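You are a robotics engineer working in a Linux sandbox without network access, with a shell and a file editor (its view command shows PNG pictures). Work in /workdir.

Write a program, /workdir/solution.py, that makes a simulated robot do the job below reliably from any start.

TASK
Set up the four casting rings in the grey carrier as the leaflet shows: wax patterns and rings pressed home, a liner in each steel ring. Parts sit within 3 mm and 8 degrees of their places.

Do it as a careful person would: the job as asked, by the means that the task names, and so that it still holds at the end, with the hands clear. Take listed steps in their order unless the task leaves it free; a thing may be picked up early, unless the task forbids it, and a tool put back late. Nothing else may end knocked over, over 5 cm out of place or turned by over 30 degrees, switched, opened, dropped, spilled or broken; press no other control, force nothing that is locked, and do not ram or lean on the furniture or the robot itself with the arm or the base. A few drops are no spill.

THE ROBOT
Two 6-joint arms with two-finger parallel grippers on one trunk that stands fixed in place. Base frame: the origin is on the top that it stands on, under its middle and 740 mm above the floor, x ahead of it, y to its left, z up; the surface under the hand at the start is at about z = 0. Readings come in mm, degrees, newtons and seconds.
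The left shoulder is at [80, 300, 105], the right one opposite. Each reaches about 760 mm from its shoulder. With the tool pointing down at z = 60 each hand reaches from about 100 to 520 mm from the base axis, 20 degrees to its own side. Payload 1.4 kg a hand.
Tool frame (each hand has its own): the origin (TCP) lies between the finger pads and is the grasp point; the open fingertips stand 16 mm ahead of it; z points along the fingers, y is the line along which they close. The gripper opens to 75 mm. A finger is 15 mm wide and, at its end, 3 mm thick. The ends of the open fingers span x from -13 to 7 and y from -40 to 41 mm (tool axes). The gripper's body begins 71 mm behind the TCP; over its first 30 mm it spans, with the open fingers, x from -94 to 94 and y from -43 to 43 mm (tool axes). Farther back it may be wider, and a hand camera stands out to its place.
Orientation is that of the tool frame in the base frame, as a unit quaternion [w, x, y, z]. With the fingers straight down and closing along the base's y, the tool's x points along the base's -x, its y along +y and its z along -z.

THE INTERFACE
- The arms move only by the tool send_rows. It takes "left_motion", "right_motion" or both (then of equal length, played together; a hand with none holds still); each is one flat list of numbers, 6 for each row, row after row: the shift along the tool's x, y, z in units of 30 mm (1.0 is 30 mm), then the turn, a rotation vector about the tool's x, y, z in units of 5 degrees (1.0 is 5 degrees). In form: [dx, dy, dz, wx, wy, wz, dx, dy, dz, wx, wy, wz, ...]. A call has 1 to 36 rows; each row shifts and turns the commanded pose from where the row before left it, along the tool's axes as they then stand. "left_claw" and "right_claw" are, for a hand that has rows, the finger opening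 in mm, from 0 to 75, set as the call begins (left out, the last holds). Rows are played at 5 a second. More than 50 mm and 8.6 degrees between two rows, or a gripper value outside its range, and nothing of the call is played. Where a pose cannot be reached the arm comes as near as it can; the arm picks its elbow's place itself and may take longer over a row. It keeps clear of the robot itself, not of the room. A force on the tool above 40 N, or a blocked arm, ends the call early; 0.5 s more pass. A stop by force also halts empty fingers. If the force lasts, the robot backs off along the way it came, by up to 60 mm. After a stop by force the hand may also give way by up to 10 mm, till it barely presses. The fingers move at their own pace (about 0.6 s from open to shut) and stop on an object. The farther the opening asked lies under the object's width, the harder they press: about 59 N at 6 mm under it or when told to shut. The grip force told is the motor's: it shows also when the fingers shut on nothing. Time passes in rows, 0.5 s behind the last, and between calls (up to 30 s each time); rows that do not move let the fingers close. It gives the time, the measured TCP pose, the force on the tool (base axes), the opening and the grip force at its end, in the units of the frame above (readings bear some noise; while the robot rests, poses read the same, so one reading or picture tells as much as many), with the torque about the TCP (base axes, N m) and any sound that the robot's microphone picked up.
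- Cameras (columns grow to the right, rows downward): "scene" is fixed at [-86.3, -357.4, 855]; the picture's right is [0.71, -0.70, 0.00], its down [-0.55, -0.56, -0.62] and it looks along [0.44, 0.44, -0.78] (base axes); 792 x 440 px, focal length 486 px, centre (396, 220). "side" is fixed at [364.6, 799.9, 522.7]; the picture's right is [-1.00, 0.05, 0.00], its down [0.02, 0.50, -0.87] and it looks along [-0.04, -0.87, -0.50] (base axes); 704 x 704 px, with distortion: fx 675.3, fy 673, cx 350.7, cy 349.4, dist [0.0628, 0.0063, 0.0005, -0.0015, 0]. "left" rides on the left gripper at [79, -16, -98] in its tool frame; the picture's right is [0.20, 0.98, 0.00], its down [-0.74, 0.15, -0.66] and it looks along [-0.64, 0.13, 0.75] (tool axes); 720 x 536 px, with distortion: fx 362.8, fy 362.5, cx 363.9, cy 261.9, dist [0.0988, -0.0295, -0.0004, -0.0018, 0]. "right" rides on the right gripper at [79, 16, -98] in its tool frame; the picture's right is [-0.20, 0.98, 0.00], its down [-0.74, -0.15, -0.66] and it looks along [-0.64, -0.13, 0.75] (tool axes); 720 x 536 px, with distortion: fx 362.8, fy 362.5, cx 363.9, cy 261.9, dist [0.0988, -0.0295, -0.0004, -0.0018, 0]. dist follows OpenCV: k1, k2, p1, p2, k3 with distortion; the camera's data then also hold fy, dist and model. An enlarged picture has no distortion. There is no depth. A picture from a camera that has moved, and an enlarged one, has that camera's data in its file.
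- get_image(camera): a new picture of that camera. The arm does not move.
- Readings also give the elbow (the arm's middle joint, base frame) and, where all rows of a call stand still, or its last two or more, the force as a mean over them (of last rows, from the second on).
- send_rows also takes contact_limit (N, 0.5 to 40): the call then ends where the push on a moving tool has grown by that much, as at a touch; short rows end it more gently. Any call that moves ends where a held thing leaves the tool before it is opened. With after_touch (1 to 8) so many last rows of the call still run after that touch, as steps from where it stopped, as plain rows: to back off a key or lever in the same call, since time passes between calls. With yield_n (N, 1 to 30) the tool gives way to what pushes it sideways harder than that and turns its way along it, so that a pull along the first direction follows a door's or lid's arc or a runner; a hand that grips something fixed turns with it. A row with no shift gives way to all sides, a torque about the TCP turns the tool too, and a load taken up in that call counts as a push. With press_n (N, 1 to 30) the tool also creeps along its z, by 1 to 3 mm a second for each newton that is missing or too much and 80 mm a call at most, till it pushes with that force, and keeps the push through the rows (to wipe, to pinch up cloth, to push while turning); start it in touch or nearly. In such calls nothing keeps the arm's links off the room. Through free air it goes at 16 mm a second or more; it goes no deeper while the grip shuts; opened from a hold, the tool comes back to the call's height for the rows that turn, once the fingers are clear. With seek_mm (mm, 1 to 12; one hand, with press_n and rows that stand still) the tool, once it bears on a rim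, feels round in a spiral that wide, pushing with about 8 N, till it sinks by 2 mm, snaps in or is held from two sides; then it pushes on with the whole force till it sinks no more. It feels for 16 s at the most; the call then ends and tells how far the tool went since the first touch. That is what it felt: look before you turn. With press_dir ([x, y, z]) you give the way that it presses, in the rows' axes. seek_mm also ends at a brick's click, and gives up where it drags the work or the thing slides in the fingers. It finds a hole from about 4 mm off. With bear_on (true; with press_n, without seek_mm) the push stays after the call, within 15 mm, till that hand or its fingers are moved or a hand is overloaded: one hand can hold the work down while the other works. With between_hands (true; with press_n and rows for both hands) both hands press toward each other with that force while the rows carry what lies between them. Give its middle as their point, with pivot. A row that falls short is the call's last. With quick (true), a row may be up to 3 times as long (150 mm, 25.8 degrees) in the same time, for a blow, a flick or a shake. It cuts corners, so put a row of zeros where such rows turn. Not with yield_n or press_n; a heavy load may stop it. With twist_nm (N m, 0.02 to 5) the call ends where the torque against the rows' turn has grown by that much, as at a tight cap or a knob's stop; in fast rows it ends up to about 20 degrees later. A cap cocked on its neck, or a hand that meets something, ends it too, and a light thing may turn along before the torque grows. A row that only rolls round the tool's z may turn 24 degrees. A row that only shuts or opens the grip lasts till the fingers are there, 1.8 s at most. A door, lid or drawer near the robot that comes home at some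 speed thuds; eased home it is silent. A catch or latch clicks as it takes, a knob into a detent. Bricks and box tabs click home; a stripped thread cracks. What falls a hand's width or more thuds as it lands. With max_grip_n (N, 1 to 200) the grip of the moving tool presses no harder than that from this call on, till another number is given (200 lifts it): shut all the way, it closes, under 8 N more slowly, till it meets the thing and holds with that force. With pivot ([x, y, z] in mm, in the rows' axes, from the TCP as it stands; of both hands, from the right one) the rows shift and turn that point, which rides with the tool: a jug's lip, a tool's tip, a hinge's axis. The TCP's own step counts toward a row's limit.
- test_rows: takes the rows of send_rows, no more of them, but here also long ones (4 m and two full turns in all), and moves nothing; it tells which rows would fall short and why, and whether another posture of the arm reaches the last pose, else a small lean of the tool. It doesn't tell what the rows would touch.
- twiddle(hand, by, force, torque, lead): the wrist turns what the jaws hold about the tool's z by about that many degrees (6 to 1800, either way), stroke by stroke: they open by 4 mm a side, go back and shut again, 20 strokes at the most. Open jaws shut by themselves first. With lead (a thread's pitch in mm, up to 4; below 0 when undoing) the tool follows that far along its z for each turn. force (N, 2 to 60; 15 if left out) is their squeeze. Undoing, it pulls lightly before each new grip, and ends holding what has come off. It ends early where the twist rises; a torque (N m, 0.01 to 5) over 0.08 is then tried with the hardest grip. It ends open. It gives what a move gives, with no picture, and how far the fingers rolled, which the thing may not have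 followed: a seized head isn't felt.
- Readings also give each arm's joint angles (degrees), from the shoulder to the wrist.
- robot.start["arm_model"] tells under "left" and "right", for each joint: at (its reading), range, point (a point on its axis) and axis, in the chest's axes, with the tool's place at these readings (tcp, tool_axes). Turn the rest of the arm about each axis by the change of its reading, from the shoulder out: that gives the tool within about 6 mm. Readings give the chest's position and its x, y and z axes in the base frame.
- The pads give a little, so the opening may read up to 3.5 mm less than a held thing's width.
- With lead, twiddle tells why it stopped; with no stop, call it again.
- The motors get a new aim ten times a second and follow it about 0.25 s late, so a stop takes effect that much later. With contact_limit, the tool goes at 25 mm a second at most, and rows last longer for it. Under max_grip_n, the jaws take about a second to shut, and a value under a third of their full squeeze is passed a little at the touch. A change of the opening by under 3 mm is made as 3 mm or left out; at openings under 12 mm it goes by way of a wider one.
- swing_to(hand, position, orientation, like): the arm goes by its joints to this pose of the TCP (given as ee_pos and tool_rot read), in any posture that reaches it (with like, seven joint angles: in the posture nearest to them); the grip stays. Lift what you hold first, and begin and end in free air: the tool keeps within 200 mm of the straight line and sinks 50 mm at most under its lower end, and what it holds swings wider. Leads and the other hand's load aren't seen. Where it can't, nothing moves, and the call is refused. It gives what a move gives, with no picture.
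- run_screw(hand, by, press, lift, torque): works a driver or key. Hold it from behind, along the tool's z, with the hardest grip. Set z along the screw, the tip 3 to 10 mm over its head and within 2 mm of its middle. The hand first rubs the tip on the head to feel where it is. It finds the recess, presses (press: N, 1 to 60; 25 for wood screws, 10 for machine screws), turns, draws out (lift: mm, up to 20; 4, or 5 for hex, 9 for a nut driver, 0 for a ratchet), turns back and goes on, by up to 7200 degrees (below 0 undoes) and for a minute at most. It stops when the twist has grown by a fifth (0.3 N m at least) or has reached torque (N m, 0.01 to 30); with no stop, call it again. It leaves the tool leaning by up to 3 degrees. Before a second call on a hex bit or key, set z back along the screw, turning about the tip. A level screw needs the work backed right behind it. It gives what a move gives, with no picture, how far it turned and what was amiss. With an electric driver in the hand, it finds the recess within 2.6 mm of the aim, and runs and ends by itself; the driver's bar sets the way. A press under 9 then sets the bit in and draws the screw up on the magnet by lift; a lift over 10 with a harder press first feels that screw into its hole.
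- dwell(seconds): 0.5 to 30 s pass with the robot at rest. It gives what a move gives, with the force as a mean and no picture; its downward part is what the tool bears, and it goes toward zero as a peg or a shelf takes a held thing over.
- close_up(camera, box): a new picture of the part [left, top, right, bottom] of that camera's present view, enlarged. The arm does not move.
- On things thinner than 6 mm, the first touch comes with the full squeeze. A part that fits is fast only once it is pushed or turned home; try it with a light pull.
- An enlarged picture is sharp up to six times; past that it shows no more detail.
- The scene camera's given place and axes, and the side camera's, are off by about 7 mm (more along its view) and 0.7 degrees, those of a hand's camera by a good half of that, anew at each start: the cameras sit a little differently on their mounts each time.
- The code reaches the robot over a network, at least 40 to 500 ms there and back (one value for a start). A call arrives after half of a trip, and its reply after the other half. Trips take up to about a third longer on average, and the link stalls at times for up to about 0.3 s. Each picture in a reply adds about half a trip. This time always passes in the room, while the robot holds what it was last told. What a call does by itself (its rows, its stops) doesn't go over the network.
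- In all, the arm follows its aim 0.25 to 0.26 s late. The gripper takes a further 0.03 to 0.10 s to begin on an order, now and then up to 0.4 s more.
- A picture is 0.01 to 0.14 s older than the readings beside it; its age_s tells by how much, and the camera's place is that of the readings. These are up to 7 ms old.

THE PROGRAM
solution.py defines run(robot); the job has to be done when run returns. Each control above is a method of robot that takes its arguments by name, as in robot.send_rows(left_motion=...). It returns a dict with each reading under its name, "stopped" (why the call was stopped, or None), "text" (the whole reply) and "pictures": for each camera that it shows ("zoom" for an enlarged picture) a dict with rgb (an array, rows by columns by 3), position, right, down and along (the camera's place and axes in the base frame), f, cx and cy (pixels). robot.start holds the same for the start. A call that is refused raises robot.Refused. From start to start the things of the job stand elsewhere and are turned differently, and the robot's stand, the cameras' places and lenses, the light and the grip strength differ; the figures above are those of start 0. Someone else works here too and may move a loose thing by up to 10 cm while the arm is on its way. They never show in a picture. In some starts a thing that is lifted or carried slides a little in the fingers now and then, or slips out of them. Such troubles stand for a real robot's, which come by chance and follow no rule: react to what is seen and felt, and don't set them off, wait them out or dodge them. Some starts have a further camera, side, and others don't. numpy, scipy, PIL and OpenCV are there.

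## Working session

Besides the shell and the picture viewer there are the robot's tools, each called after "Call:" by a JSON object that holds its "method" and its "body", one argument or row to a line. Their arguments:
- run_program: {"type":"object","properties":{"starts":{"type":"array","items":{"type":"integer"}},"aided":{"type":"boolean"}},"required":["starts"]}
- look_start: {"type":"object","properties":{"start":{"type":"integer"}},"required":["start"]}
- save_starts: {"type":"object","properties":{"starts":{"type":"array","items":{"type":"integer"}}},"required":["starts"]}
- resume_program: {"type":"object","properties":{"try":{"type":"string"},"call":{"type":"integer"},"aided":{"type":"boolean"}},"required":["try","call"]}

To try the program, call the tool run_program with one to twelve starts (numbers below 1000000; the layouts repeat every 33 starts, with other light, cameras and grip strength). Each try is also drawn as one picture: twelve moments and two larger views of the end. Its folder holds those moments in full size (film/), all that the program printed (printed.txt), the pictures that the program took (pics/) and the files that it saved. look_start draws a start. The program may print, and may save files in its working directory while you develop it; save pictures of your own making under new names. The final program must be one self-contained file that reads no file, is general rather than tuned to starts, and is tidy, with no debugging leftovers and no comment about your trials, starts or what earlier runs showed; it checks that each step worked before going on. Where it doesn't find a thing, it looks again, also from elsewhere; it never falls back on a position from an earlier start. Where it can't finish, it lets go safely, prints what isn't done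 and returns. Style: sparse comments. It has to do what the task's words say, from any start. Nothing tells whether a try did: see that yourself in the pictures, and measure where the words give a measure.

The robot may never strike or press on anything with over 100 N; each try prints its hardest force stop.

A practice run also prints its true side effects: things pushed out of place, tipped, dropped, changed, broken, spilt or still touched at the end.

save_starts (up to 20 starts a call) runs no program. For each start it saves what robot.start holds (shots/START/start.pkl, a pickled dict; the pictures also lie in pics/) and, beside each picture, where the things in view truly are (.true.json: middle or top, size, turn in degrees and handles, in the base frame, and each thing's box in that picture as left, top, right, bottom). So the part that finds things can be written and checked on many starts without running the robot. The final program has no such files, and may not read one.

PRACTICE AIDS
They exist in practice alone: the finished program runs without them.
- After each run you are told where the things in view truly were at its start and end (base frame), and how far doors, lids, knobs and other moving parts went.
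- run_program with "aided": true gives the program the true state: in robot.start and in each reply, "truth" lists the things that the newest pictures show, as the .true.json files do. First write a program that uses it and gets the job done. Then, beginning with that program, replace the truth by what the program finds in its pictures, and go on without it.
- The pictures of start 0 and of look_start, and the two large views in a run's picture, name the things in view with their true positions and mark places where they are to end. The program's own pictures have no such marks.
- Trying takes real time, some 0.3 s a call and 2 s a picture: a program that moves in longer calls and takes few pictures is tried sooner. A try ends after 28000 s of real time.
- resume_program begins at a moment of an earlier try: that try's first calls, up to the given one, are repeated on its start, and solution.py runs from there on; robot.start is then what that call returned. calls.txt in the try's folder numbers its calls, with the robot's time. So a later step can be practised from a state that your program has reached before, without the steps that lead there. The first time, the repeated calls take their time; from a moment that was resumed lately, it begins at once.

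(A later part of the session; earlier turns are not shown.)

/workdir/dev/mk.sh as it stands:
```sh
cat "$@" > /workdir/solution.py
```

```bash
cd /workdir && cat src/e_world.py; cat sheet.py; cat src/x_dev.py
```

```text
# ---------------------------------------------------------------- the room and the ways through it

MAST = np.array([(0, 0, 15, 58)] + [(-.28 * z, 0, z, 42) for z in range(60, 700, 35)], float)
ARM_FOOT = np.array([(60, 300, z, 52) for z in (20, 65)], float)
TIPS, LIMB_BALLS = 24, 14


class World:
    def __init__(self, robot):
        self.robot = robot
        self.arms = [Arm(robot, name) for name in ('left', 'right')]
        self.arms[1].partner, self.arms[0].partner = self.arms
        self.parts, self.leaflets, self.clutter, self.carrier = parts_list(), [], None, None
        self.views, self.in_doubt = [], False

    def loose(self, ignore=()):
        """The parts whose place is known and that no hand holds."""
        return [p for p in self.parts if p.pose is not None and p not in ignore and all(p is not a.held for a in self.arms)]

    def robot_balls(self, arm):
        """All of the robot that does not belong to this arm's moving links."""
        other = arm.partner
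        return np.vstack([MAST, ARM_FOOT, ARM_FOOT * [1, -1, 1, 1], other.balls(other.q, other.width, load=False)])

    def look(self, arm, point=None, half=None):
        other = arm.partner
        fingers = place_balls(other.tool, finger_balls(FINGER_FILLING, other.width))
        limbs = arm.balls(arm.q, arm.width)[-LIMB_BALLS:]
        return View(arm, np.vstack([self.robot_balls(arm), fingers, limbs]), point, half)

    def apart(self, balls, arm, q):
        """The distance between balls and an arm at given joint angles."""
        theirs = arm.balls(q, arm.width)
        mine, theirs = (b[..., np.r_[0:52:5, 52:b.shape[-2]], :] for b in (balls, theirs))
        return (length(mine[..., None, :3] - theirs[:, :3]) - mine[..., None, 3] - theirs[:, 3]).min((-1, -2))

    def room(self, arm, q, width, ignore=(), load=True, alone=False):
        """The least distance between an arm and everything else. Fingertips may touch the table and the carrier's top."""
        balls = arm.balls(q, width, load)
        p, r = balls[..., :3], balls[..., 3]
        x, y, z = np.moveaxis(p, -1, 0)
        if self.clutter is None:
            gap = np.minimum.reduce([(455 + .5 * z - x) * .89, z - np.clip(60 - .5 * (y + 100), 60, 100), 720 - abs(y)])
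        else:
            allowance = np.repeat([20, 4, -6], [TIPS, z.shape[-1] - TIPS - LIMB_BALLS, LIMB_BALLS])
            gap = np.minimum(z + allowance, self.carrier.distance(p) + allowance * (z - r > 12))
            for thing in [self.clutter] + self.leaflets + self.loose(ignore):
                gap = np.minimum(gap, thing.distance(p))
        body = np.minimum(arm.body_gap(q, balls), arm.zone_gap(q, width)) - arm.shyness
        gap, other = np.minimum((gap - r)[..., :-3].min(-1), body / 2), arm.partner
        return gap if alone else np.minimum(gap, self.apart(balls, other, other.q) - 15 - arm.shyness)

    def margins(self, arm, q, width):
        """The room, and the height over anything that may have been put on the table unseen."""
        balls = arm.balls(q, width)[..., :-5, :]
        return np.stack([self.room(arm, q, width), (balls[..., 2] - balls[..., 3]).min(-1) - 32], -1)

    def route(self, arm, goal, width):
        """Joint waypoints to a goal, with margins that may shrink only near either end."""
        start = arm.q
        ends = np.array([start, goal])
        levers = np.array([500, 500, 400, 280, 220, 150.])
        at_ends = self.margins(arm, ends, width)

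        def passable(a, b):
            q = np.linspace(a, b, int(length((b - a) * levers) / 25) + 3)
            away = length((q[:, None] - ends) * levers)[..., None]
            return (self.margins(arm, q, width) > np.minimum(18, (at_ends - 2 + .1 * away).min(1))).all()

        if passable(start, goal):
            return [goal]
        trees = [[start]], [[goal]]
        for k in range(400):
            t = (k % 2, rng.uniform())[k > 11]
            T = arm.tool_at(start + t * (goal - start))
            q = arm.joints_for(shift(z=rng.uniform(20, 100)) @ T) if k < 12 else \
                start + t * (goal - start) + rng.normal([0, -8, -12, 0, 0, 0], 6 + k / 20) * DEG * [1, 1, 1, 1.5, 1.5, 2]
            q = np.clip(q, arm.low + 3 * DEG, arm.high - 3 * DEG)
            if np.isnan(q).any() or self.margins(arm, q, width).min() < (18, 10)[k % 3 == 2]:
                continue
            found = []
            for tree in trees:
                near = sorted(tree, key=lambda path: length((path[-1] - q) * levers))[:2]
                path = next((path for path in [tree[0]] + near if passable(path[-1], q)), None)
                if path:
                    tree.append(path + [q])
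                    found.append(path)
            if len(found) == 2:
                return found[0][1:] + [q] + found[1][::-1]
        raise Setback('no free way')

    def travel(self, arm, goal, width=None):
        if np.isnan(goal).any():
            raise Setback('out of reach')
        for _ in range(3):
            try:
                return arm.follow(self.route(arm, goal, max(width or 0, arm.width)), width=width, hold=2)
            except Refusal:
                continue
        raise Setback('the arm cannot go there')

    def park(self, arm):
        goal = np.array([55 * arm.side, -25, 5, -12, 0, 0]) * DEG
        if abs(arm.q - goal).max() > 4 * DEG:
            self.travel(arm, goal)

    def sees(self, arm, q, points, width=0.):
        """Which points the camera would see from these joint angles."""
        camera = arm.tool_at(q) @ arm.lens_pose()
        p = apply(inv(camera), points)
        inside = (abs(p[:, 0]) < .85 * p[:, 2]) & (p[:, 1] > -.62 * p[:, 2]) & (p[:, 1] < .25 * p[:, 2])
        own = arm.balls(q, width)
        balls = np.vstack([np.delete(own, np.s_[69:76], 0), self.robot_balls(arm)])
        inside[inside] = ~blocked(camera[:3, 3], points[inside], balls + [0, 0, 0, 2])
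        return inside, camera[:3, 3]

    def survey_poses(self, arm, count):
        """Joint angles from which the camera covers this arm's half of the table."""
        points = grid(np.arange(0, 601, 30), np.arange(-90, 750 if arm.side > 0 else 420, 30) * arm.side, [10.])
        q = rng.uniform([-100, -60, -50, -50, -40, -112], [100, 50, 45, -5, 40, 112], (2500, 6)) * DEG
        T = arm.tool_at(q)
        q = q[(T[:, 2, 3] > 110) & (T[:, 2, 3] < 300) & ((T @ arm.mount)[:, 2, 2] < -.45)]
        q = q[self.room(arm, q, 0) > 30]
        worth = []
        for pose in q:
            seen, eye = self.sees(arm, pose, points)
            reach = length(points - eye)
            worth.append(seen * np.clip((520 - reach) / 150, 0, 1) * np.clip((eye[2] / reach - .5) / .2, 0, 1))
        worth, wanted, chosen = np.array(worth), np.ones(len(points)), []
        for _ in range(count):
            best = (worth @ wanted).argmax()
            wanted *= 1 - .65 * worth[best]
            worth[abs(q - q[best]).max(-1) < 15 * DEG] = 0
            chosen.append(q[best])
        return chosen

    def tour(self, arm, poses):
        """Takes a whole picture at each of the poses."""
        poses, views = list(poses), []
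        while poses:
            q = poses.pop(int(length((np.array(poses) - arm.q) * [2, 1, 1, 1, 1, 1]).argmin()))
            try:
                self.travel(arm, q, 0)
                views.append(self.look(arm))
            except Setback:
                continue
        self.views += views
        return views

    def survey(self):
        self.views = []
        for arm in self.arms:
            self.tour(arm, self.survey_poses(arm, 10 if arm.side > 0 else 7))
            self.park(arm)

    def target_poses(self, arm, point, count, taken):
        """Joint angles that differ as much as may be and all see a point."""
        corners, q = point + grid([-60, 0, 60], [-60, 0, 60], [0]), np.zeros((0, 6))
        for far in (300, 300, 400, 520, 700):
            more = look_poses(arm, point, (.65 * far, far), 4000)
            more = more[arm.tool_at(more)[:, 2, 3] < 280][:500]
            q = np.vstack([q] + [pose for pose in more[self.room(arm, more, 0) > 28]
                                 for seen, eye in [self.sees(arm, pose, corners)]
                                 if seen.all() and eye[2] > .3 * length(eye - point)])
            if len(q) > 4 * count:
                break
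        chosen = []
        for _ in range(min(count, len(q))):
            others = np.array(taken + chosen or [arm.q])
            chosen.append(q[length((q[:, None] - others) * [2, 1.5, 1.5, 1, 1, .6]).min(-1).argmax()])
        return chosen

    def balance(self):
        """Takes each camera's colour cast from the table, and where it sees its own fingertips."""
        points = grid(np.arange(120, 430, 10), np.arange(-280, 300, 10), [0.])
        for arm in self.arms:
            views = [view for view in self.views if view.arm is arm]
            if views:
                samples = [view.sample(view.chroma(), view.project(points))[view.shows(points)] for view in views]
                arm.cast = (np.median(np.vstack(samples), 0) - TABLE_CHROMA).astype(np.float32)
                arm.fingertip = find_fingertip(views)
        for view in self.views:
            view.cache = {}

    def sight_carrier(self, views):
        return [(view, inv(view.pose) @ T) for view in views for T in [find_discs(view)] if T is not None]

    def get_bearings(self):
        """Looks over the whole table and calibrates both arms on the carrier. Gives the carrier's pose."""
        for arm in self.arms:
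            arm.swing(np.r_[arm.q[0], 0, 0, -20 * DEG, 0, arm.q[5]])
        for arm in self.arms:
            self.park(arm)
        for _ in range(3):
            self.survey()
            self.balance()
            sightings = self.sight_carrier(self.views)
            if not sightings:
                continue
            carrier, misses = calibrate(self.arms, sightings)
            for arm in self.arms:
                taken = []
                for count in (3, 8, 4, 4):
                    if sum(view.arm is arm for view, _ in sightings) < 11 or len(taken) < 8:
                        poses = self.target_poses(arm, carrier[:3, 3], count, taken)
                        sightings += self.sight_carrier(self.tour(arm, poses))
                        carrier, misses = calibrate(self.arms, sightings)
                        taken += poses
                self.park(arm)
            if len(misses) > 9 and np.percentile(misses, 80) < 5:
                for view in self.views:
                    view.update()
                return carrier
        raise Setback('the carrier was not found')

    def map_table(self):
        self.carrier = Carrier(self.get_bearings())
        self.leaflets = find_leaflets(self.views)
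        self.take_stock(self.parts)

    def remap(self):
        """Looks over the table again, for the carrier and for the parts that are not where they were."""
        for arm in self.arms:
            self.park(arm)
        self.survey()
        fits = [self.fit_carrier(pose) for pose in (self.carrier.pose, track_carrier(self.views, self.carrier.pose))]
        self.move_carrier(max(fits, key=lambda pair: pair[1])[0])
        mixed_up = any(part.missed for part in self.parts)
        self.take_stock([p for p in self.parts if not p.placed and (mixed_up or p.pose is None or p.is_gone(self.views))])

    def fit_carrier(self, pose):
        self.move_carrier(pose)
        near = sorted(self.views, key=lambda view: length(view.eye - pose[:3, 3]) + 1e3 * ~view.shows(pose[:3, 3]))[:5]
        pose, _ = search(near, self.carrier.shape, pose, pose, [4, 4, .01, 1e-4, 1e-4, .02], self.loose(), 3.)
        note('carrier', pose[:2, 3], support(near, self.carrier.shape, pose, 1.5, self.loose()))
        return pose, support(near, self.carrier.shape, pose, 1.5, self.loose())

    def move_carrier(self, pose):
        for part in self.parts:
            if part.placed:
                part.pose = pose @ inv(self.carrier.pose) @ part.pose
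        self.carrier.pose = pose

    def take_stock(self, parts):
        """Maps the clutter and searches the pictures for parts, the plainest first, where nothing else is known."""
        self.clutter = Clutter(self.views)
        for part in parts:
            part.pose, part.guesses = None, []
        places = grid(np.arange(-30, 660, 3.), np.arange(-400, 800, 3.), [0.])
        places = places[self.clutter.on_table(places)]
        patterns, grey = [p for p in parts if p.kind == 'pattern'], [p for p in parts if p.colour == 'grey']
        for group in ([p for p in parts if p not in patterns + grey], grey, patterns):
            for thing in [self.carrier] + self.leaflets + [p for p in self.loose() if p.kind != 'pattern']:
                places = places[thing.distance(places + 10 * UP) > 3]
            found = [(score, part, T) for part in group
                     for score, T in candidates(self.views, part, places, self.carrier.pose[:3, 3]) if score > .18]
            for _, part, T in sorted(found, key=lambda entry: -entry[0]):
                centre = apply(T, part.middle)
                taken = any(p.distance(centre * [1, 1, .5]) < 3 for p in self.loose([part]) if p.kind != 'pattern')
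                if not taken and all(length(centre - apply(guess, part.middle)) > 20 for guess in part.guesses):
                    part.guesses.append(T)
                    part.pose = part.guesses[0]
        for part in parts:
            part.guesses = part.guesses[1:4]
        note('found', [(p.name, None if p.pose is None else p.centre, len(p.guesses)) for p in parts])
        self.clutter.explain([self.carrier] + self.leaflets + self.loose())
        self.views = []

    def viewpoints(self, arm, point, size, subject):
        """Joint angles from which the camera sees around a point, the rays to the camera, and how good each view is."""
        q, eyes, around = [], [], point + grid([-size, 0, size], [-size, 0, size], [0])
        for near, far in ((150, 250), (220, 340), (320, 520)):
            more = look_poses(arm, point, (near, far), 5000, (-60, 35))[:700]
            for pose in more[self.margins(arm, more, 0).min(-1) > 14][:250]:
                seen, eye = self.sees(arm, pose, around)
                if seen.sum() > 7:
                    q, eyes = q + [pose], eyes + [eye]
            if len(q) > 25:
                break
        if not q:
            raise Setback('it cannot be seen')
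        eyes = np.array(eyes)
        rays = around + unit(eyes[:, None] - around) * np.arange(20, 260, 9.)[:, None, None, None]
        things = self.leaflets + self.loose(subject) + [self.clutter]
        hidden = np.any([thing.distance(rays) < 2 for thing in things], (0, 1))
        return np.array(q), eyes, -length(eyes - point) / 600 - 1.5 * hidden.mean(-1)

    def two_sides(self, point, size, subject):
        """Brings a camera to two places from which it sees a point well, and yields its arm at each."""
        arm = min(self.arms, key=lambda arm: length(arm.shoulder[:3, 3] - point))
        self.park(arm.partner)
        q, eyes, worth = self.viewpoints(arm, point, size, subject)
        rays = unit(eyes - point)
        first = (worth + rays[:, 2] - length(q - arm.q) / 15).argmax()
        second = (worth + length(np.cross(rays, rays[first])) + .6 * rays[:, 2] - length(q - q[first]) / 12).argmax()
        for k in (first, second):
            self.travel(arm, q[k], 0)
            yield arm
import sys,glob,cv2,numpy as np
d=glob.glob('/workdir/runs/%s*'%sys.argv[1])[0]
F=sorted(glob.glob(d+'/pics/*_zoom.png'),key=lambda f:int(f.split('/')[-1].split('_')[0]))
C=[int(l.split()[0]) for l in open(d+'/calls.txt') if 'close_up' in l]
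w=int(sys.argv[2]);idx=list(eval(sys.argv[3],dict(C=C,n=len(F),at=lambda c:int(np.searchsorted(C,c)))))
ims=[]
for k in idx:
    if not -len(F)<=k<len(F): continue
    im=cv2.resize(cv2.imread(F[k]),(w,w*3//4));im=(255*(im/255)**.75).astype(np.uint8)
    cv2.putText(im,'%d c%d'%(k,C[k]),(3,14),0,.45,(255,255,255),1);ims.append(im)
c=1400//w;ims+=[0*ims[0]]*(-len(ims)%c)
cv2.imwrite('/workdir/m1.png',np.vstack([np.hstack(ims[i:i+c]) for i in range(0,len(ims),c)]))


import os, pickle, time, resource
cv2.setNumThreads(1)
np.set_printoptions(precision=1, suppress=True, linewidth=170)
SAVE = True
LOG = dict(n=0, file=None, robot=None, part='')


def note(*a):
    with open('log.txt', 'a') as f:
        print('[%d]' % LOG['robot'].calls, *[round(float(x), 2) if isinstance(x, (float, np.floating)) else x for x in a], file=f)


def show(tag, views, part, pose, share, *extra, screens=()):
    LOG['n'] += 1
    ims = []
    for v in views:
        im = (255 * (v.rgb / 255.) ** .7).astype(np.uint8).copy()
        T = pose @ getattr(part, 'squash', np.eye(4))
        pts, _ = visible_outline(v, part.shape, T, 2., screens)
        for p in v.project(apply(T, pts)):
            cv2.circle(im, (int(round(p[0])), int(round(p[1]))), 1, (255, 0, 255), -1)
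        cv2.putText(im, '%d %s %.2f' % (LOG['n'], tag, share), (8, 28), 0, .9, (255, 255, 255), 2)
        ims.append(cv2.resize(im, (720, 540)))
    cv2.imwrite('v%03d.jpg' % LOG['n'], np.hstack(ims)[..., ::-1])
    if SAVE:
        pickle.dump(dict(views=[{k: (v.name if k == 'arm' else v) for k, v in v.__dict__.items() if k != 'cache'} for v in views], pose=pose, name=getattr(part, 'name', 'carrier'),
                     screens=[(p.name, p.pose) for p in screens], extra=extra, squash=getattr(part, 'squash', None)), open('v%03d.pkl' % LOG['n'], 'wb'))
    note('#%d' % LOG['n'], tag, 'share %.2f' % share, *extra)


class Proxy:
    def __init__(self, robot, calls=0):
        self.r, self.calls, self.start, self.Refused = robot, calls, robot.start, robot.Refused

    def __getattr__(self, name):
        if name.startswith('__') or name == 'r':
        def call(**k):
            self.calls += 1
            reply = getattr(self.r, name)(**k)
            if name != 'close_up':
                text = reply['text']
                odd = [l for l in text.split('\n') if any(w in l for w in ('sound', 'click', 'thud', 'crack', 'hear'))]
                if reply['stopped'] or odd:
                    note('!!', name, reply['stopped'], odd)
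                self.last = reply
            return reply
        return call


def freeze(o):
    if isinstance(o, (Part, Carrier, Leaflet, Clutter, Arm)):
        return {k: v for k, v in o.__dict__.items() if k in ('guesses', 'tries', 'fumbles', 'presses', 'tried', 'cleared', 'pose', 'placed', 'snapped', 'done', 'doubted', 'missed', 'fingertip', 'errors', 'cast', 'lag_precision', 'lag_evidence', 'aim', 'opening', 'q', 'width', 'lens', 'in_hand', 'height', 'ground', 'table', 'bare')}


def checkpoint(w, part=None):
    if part is not None:
        note('=====', part.name, 't=%.0f cpu=%.0f rss=%d' % (time.time() - LOG['t0'], time.process_time(), resource.getrusage(0).ru_maxrss // 1024))
    d = dict(parts=[freeze(p) for p in w.parts], carrier=freeze(w.carrier), leaflets=[freeze(l) for l in w.leaflets],
             clutter=freeze(w.clutter), arms=[freeze(a) for a in w.arms], held=[(a.held and a.held.name, a.taken_at, a.held and a.held.squash) for a in w.arms], calls=w.robot.calls, start={k: v for k, v in w.robot.start.items() if k != 'pictures'})
    pickle.dump(d, open('ck%d.pkl' % w.robot.calls, 'wb'))
    if part is not None and w.robot.calls > 2000:
        raise RuntimeError('too many calls')


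def restore(path, robot):
    d = pickle.load(open(path, 'rb'))
    robot.start = dict(d['start'], pictures={n: a['lens'] for n, a in zip(('left', 'right'), d['arms'])})
    robot.calls = d['calls']
    w = Job(robot)
    for o, s in zip(w.parts + w.arms, d['parts'] + d['arms']):
        o.__dict__.update(s)
    for a, (name, taken, squash) in zip(w.arms, d.get('held', [])):
        if name:
            a.held, a.taken_at = next(p for p in w.parts if p.name == name), taken
            a.held.squash = squash
    w.carrier, w.leaflets = Carrier(d['carrier']['pose']), [Leaflet(l['pose']) for l in d['leaflets']]
    w.clutter = Clutter.__new__(Clutter)
    w.clutter.__dict__.update(d['clutter'])
    w.clutter.explain([])
    for a in w.arms:
        a.subject = a.held or w.next_part() or w.parts[0]
    return w


def run(robot):
    import traceback
    robot = LOG['robot'] = Proxy(robot)
    LOG['t0'] = time.time()
    w = restore(RESUME, robot) if RESUME else Job(robot)
    try:
        if not RESUME:
            w.map_table()
            note('map', w.carrier.pose[:2, 3])
        experiment(w) if 'experiment' in globals() else w.work()
    except Exception:
        note(traceback.format_exc())
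        print(traceback.format_exc()[-200:])
        if w.clutter is not None:
            checkpoint(w)
        return
    w.free_hands()
    checkpoint(w)
    note('END t=%.0f' % (time.time() - LOG['t0']))
    for part in w.parts:
        if not part.done:
            print(f'Not done: the {part.name} ({part.trouble}).')
```

```bash
cd /workdir && python3 sheet.py 045_start4052 280 "range(n-30,n)" && cp m1.png m2.png && cat runs/045_start4052/printed.txt | head; ls runs/045_start4045 runs/045_start4045/film; grep -c snap runs/045_start4045/calls.txt; head -5 runs/045_start4045/calls.txt
```

```text
runs/045_start4045:
calls.txt
film
film.png
pics
printed.txt
solution.py

runs/045_start4045/film:
00_0s.png
01_45s.png
02_112s.png
03_177s.png
04_258s.png
05_431s.png
06_606s.png
07_926s.png
08_1084s.png
09_1268s.png
10_1566s.png
11_1822s.png
0
1 1.1 s swing_to
2 2.3 s swing_to
3 2.4 s test_rows
4 5.5 s send_rows
5 5.7 s test_rows
```

View /workdir/m2.png

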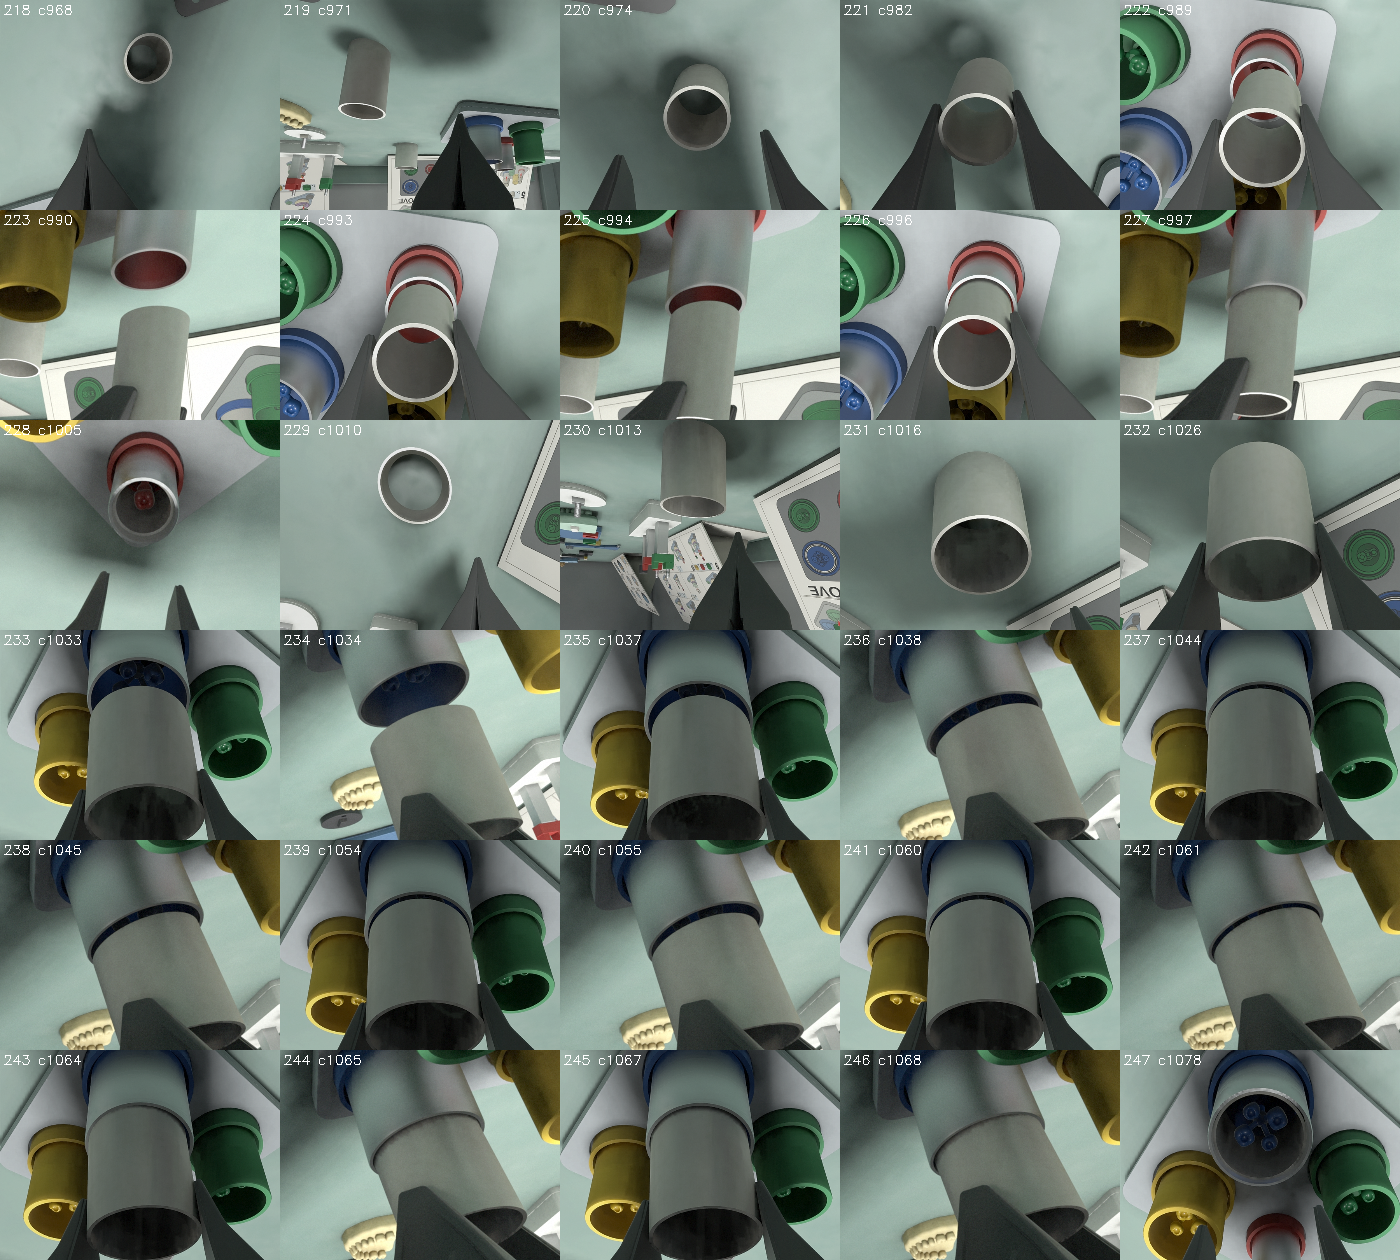

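```bash
cd /workdir && python3 sheet.py 045_start4045 280 "range(n-30,n)" && cp m1.png m2.png
```

```text
(no output)
```

View /workdir/m2.png

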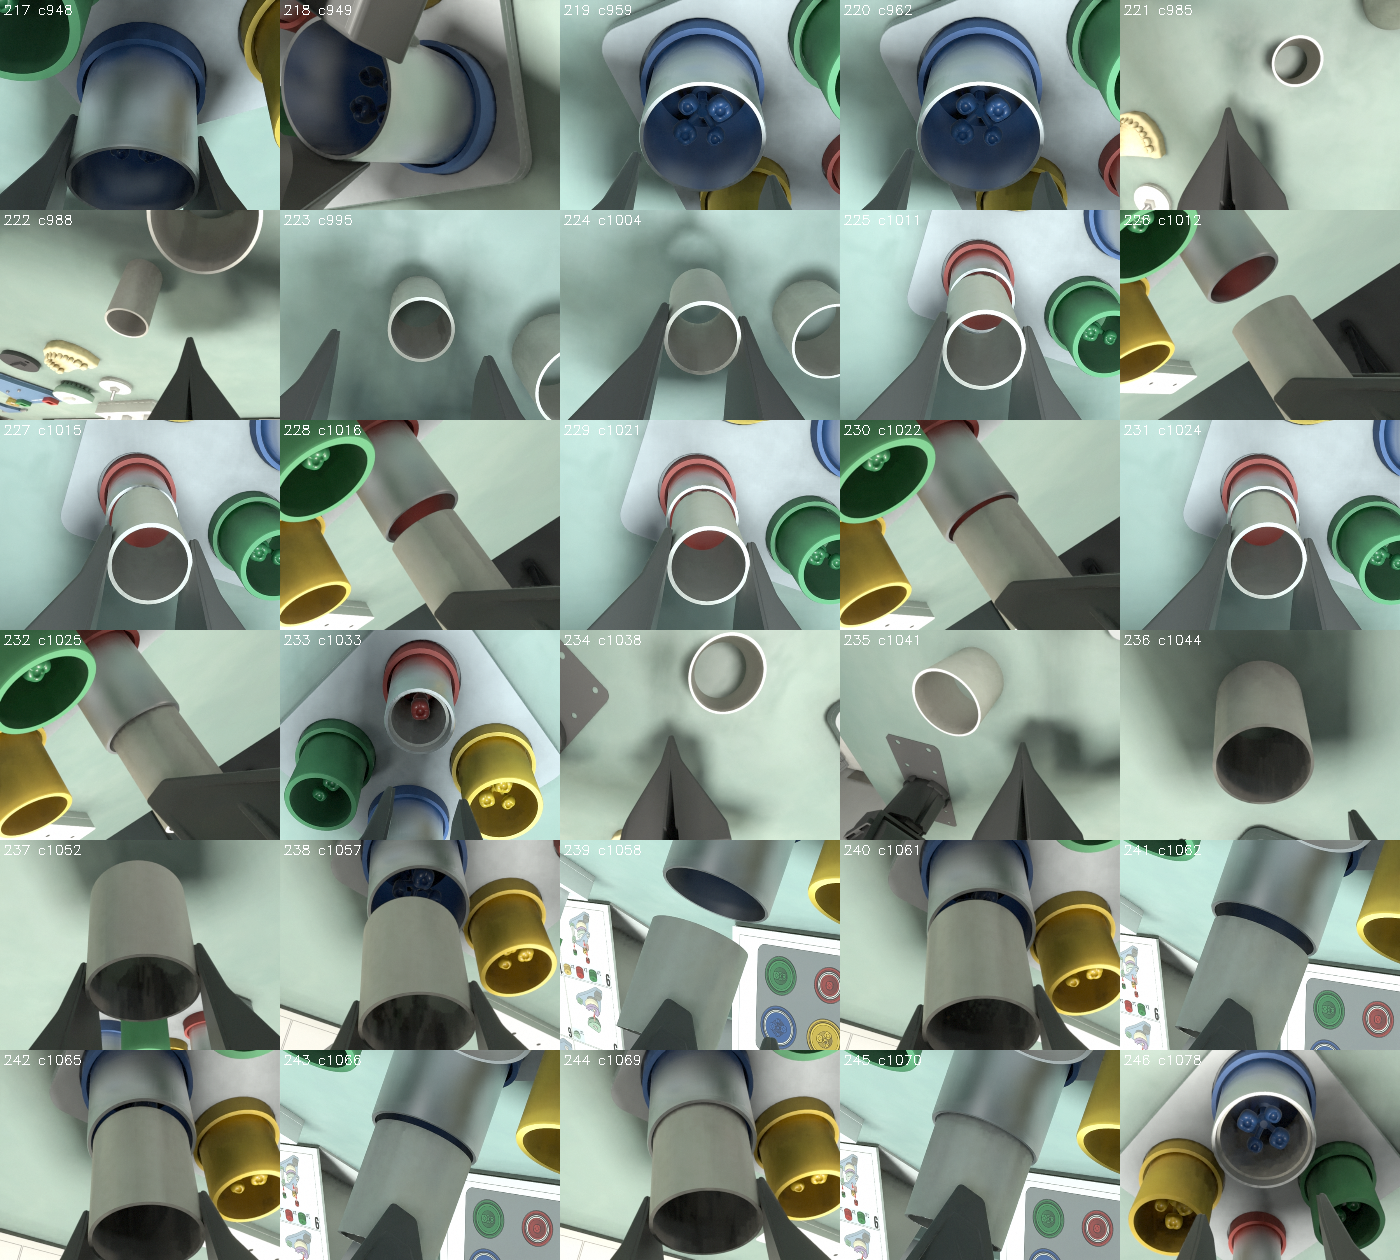

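```bash
cd /workdir && cat src/mk.sh; sed -i 's/w.robot.calls > 2000/w.robot.calls > int(globals().get("LIMIT", 2000))/' src/x_dev.py; sh src/mk.sh "" "" && echo "LIMIT = 900" >> solution.py && tail -3 solution.py
```

```text
# usage: mk.sh [resume checkpoint] [python expr of part indices] [experiment file]
cd /workdir/src; (cat [a-w]_*.py x_dev.py; echo; echo "RESUME='$1'"; echo "ONLY=${2:-range(14)}"; [ -n "$3" ] && cat $3) > /workdir/solution.py; true
RESUME=''
ONLY=range(14)
LIMIT = 900
```

Call:
{"method": "run_program", "body": {
  "starts": [4036]
}}

```text
start 4036: the program ran to its end; ended at 2066 s after 930 calls; force stops 0; side effects: none; picture: runs/046_start4036/film.png
truly, at the start (base frame, mm): ring carrier middle [270.0, 192.0, 7.0], turned -94.0 degrees; red sprue base middle [347.0, 316.0, 11.0], turned -62.0 degrees; small ring liner middle [264.0, 53.0, 25.0], turned 68.0 degrees; green sprue base middle [505.0, 510.0, 11.0], turned 23.0 degrees; yellow sprue base middle [292.0, 498.0, 11.0], turned -2.0 degrees; blue sprue base middle [164.0, 360.0, 11.0], turned 4.0 degrees; large ring liner middle [406.0, -51.0, 25.0], turned 123.0 degrees; red wax pattern middle [387.0, 130.0, 4.0], turned -119.0 degrees; small steel ring middle [462.0, 171.0, 17.0], turned -21.0 degrees; green wax pattern middle [435.0, 538.0, 4.0], turned -32.0 degrees; green silicone ring middle [154.0, 66.0, 20.0], turned 109.0 degrees; yellow wax pattern middle [228.0, 408.0, 6.0], turned -177.0 degrees; yellow silicone ring middle [257.0, -33.0, 27.0], turned -131.0 degrees; blue wax pattern middle [376.0, 253.0, 7.0], turned 30.0 degrees; large steel ring middle [47.0, 119.0, 27.0], turned 52.0 degrees; incisal pin middle [439.0, -237.0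, 49.0], turned -90.0 degrees
truly, at the end (base frame, mm): ring carrier middle [270.0, 192.0, 7.0], turned -94.0 degrees; red sprue base middle [236.0, 232.0, 19.0], turned -23.0 degrees; small ring liner middle [264.0, 53.0, 25.0], turned 68.0 degrees; green sprue base middle [232.0, 158.0, 19.0], turned 16.0 degrees; yellow sprue base middle [307.0, 227.0, 19.0], turned -34.0 degrees; blue sprue base middle [301.0, 153.0, 19.0], turned 7.0 degrees; large ring liner middle [406.0, -51.0, 25.0], turned 123.0 degrees; red wax pattern middle [388.0, 130.0, 4.0], turned 14.0 degrees; small steel ring middle [462.0, 171.0, 17.0], turned -21.0 degrees; green wax pattern middle [435.0, 538.0, 4.0], turned -32.0 degrees; green silicone ring middle [154.0, 66.0, 20.0], turned 109.0 degrees; yellow wax pattern middle [319.0, 229.0, 20.0], turned 114.0 degrees; yellow silicone ring middle [257.0, -33.0, 27.0], turned -131.0 degrees; blue wax pattern middle [376.0, 253.0, 7.0], turned 30.0 degrees; large steel ring middle [47.0, 119.0, 27.0], turned 52.0 degrees; articulator frame middle [307.0, -375.0, 11.0], turned -90.0 degrees
tion.py", line 2249, in work
    checkpoint(self, part)
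    ~~~~~~~~~~^^^^^^^^^^^^
  File "solution.py", line 2334, in checkpoint
    raise RuntimeError('too many calls')
RuntimeError: too many calls
```

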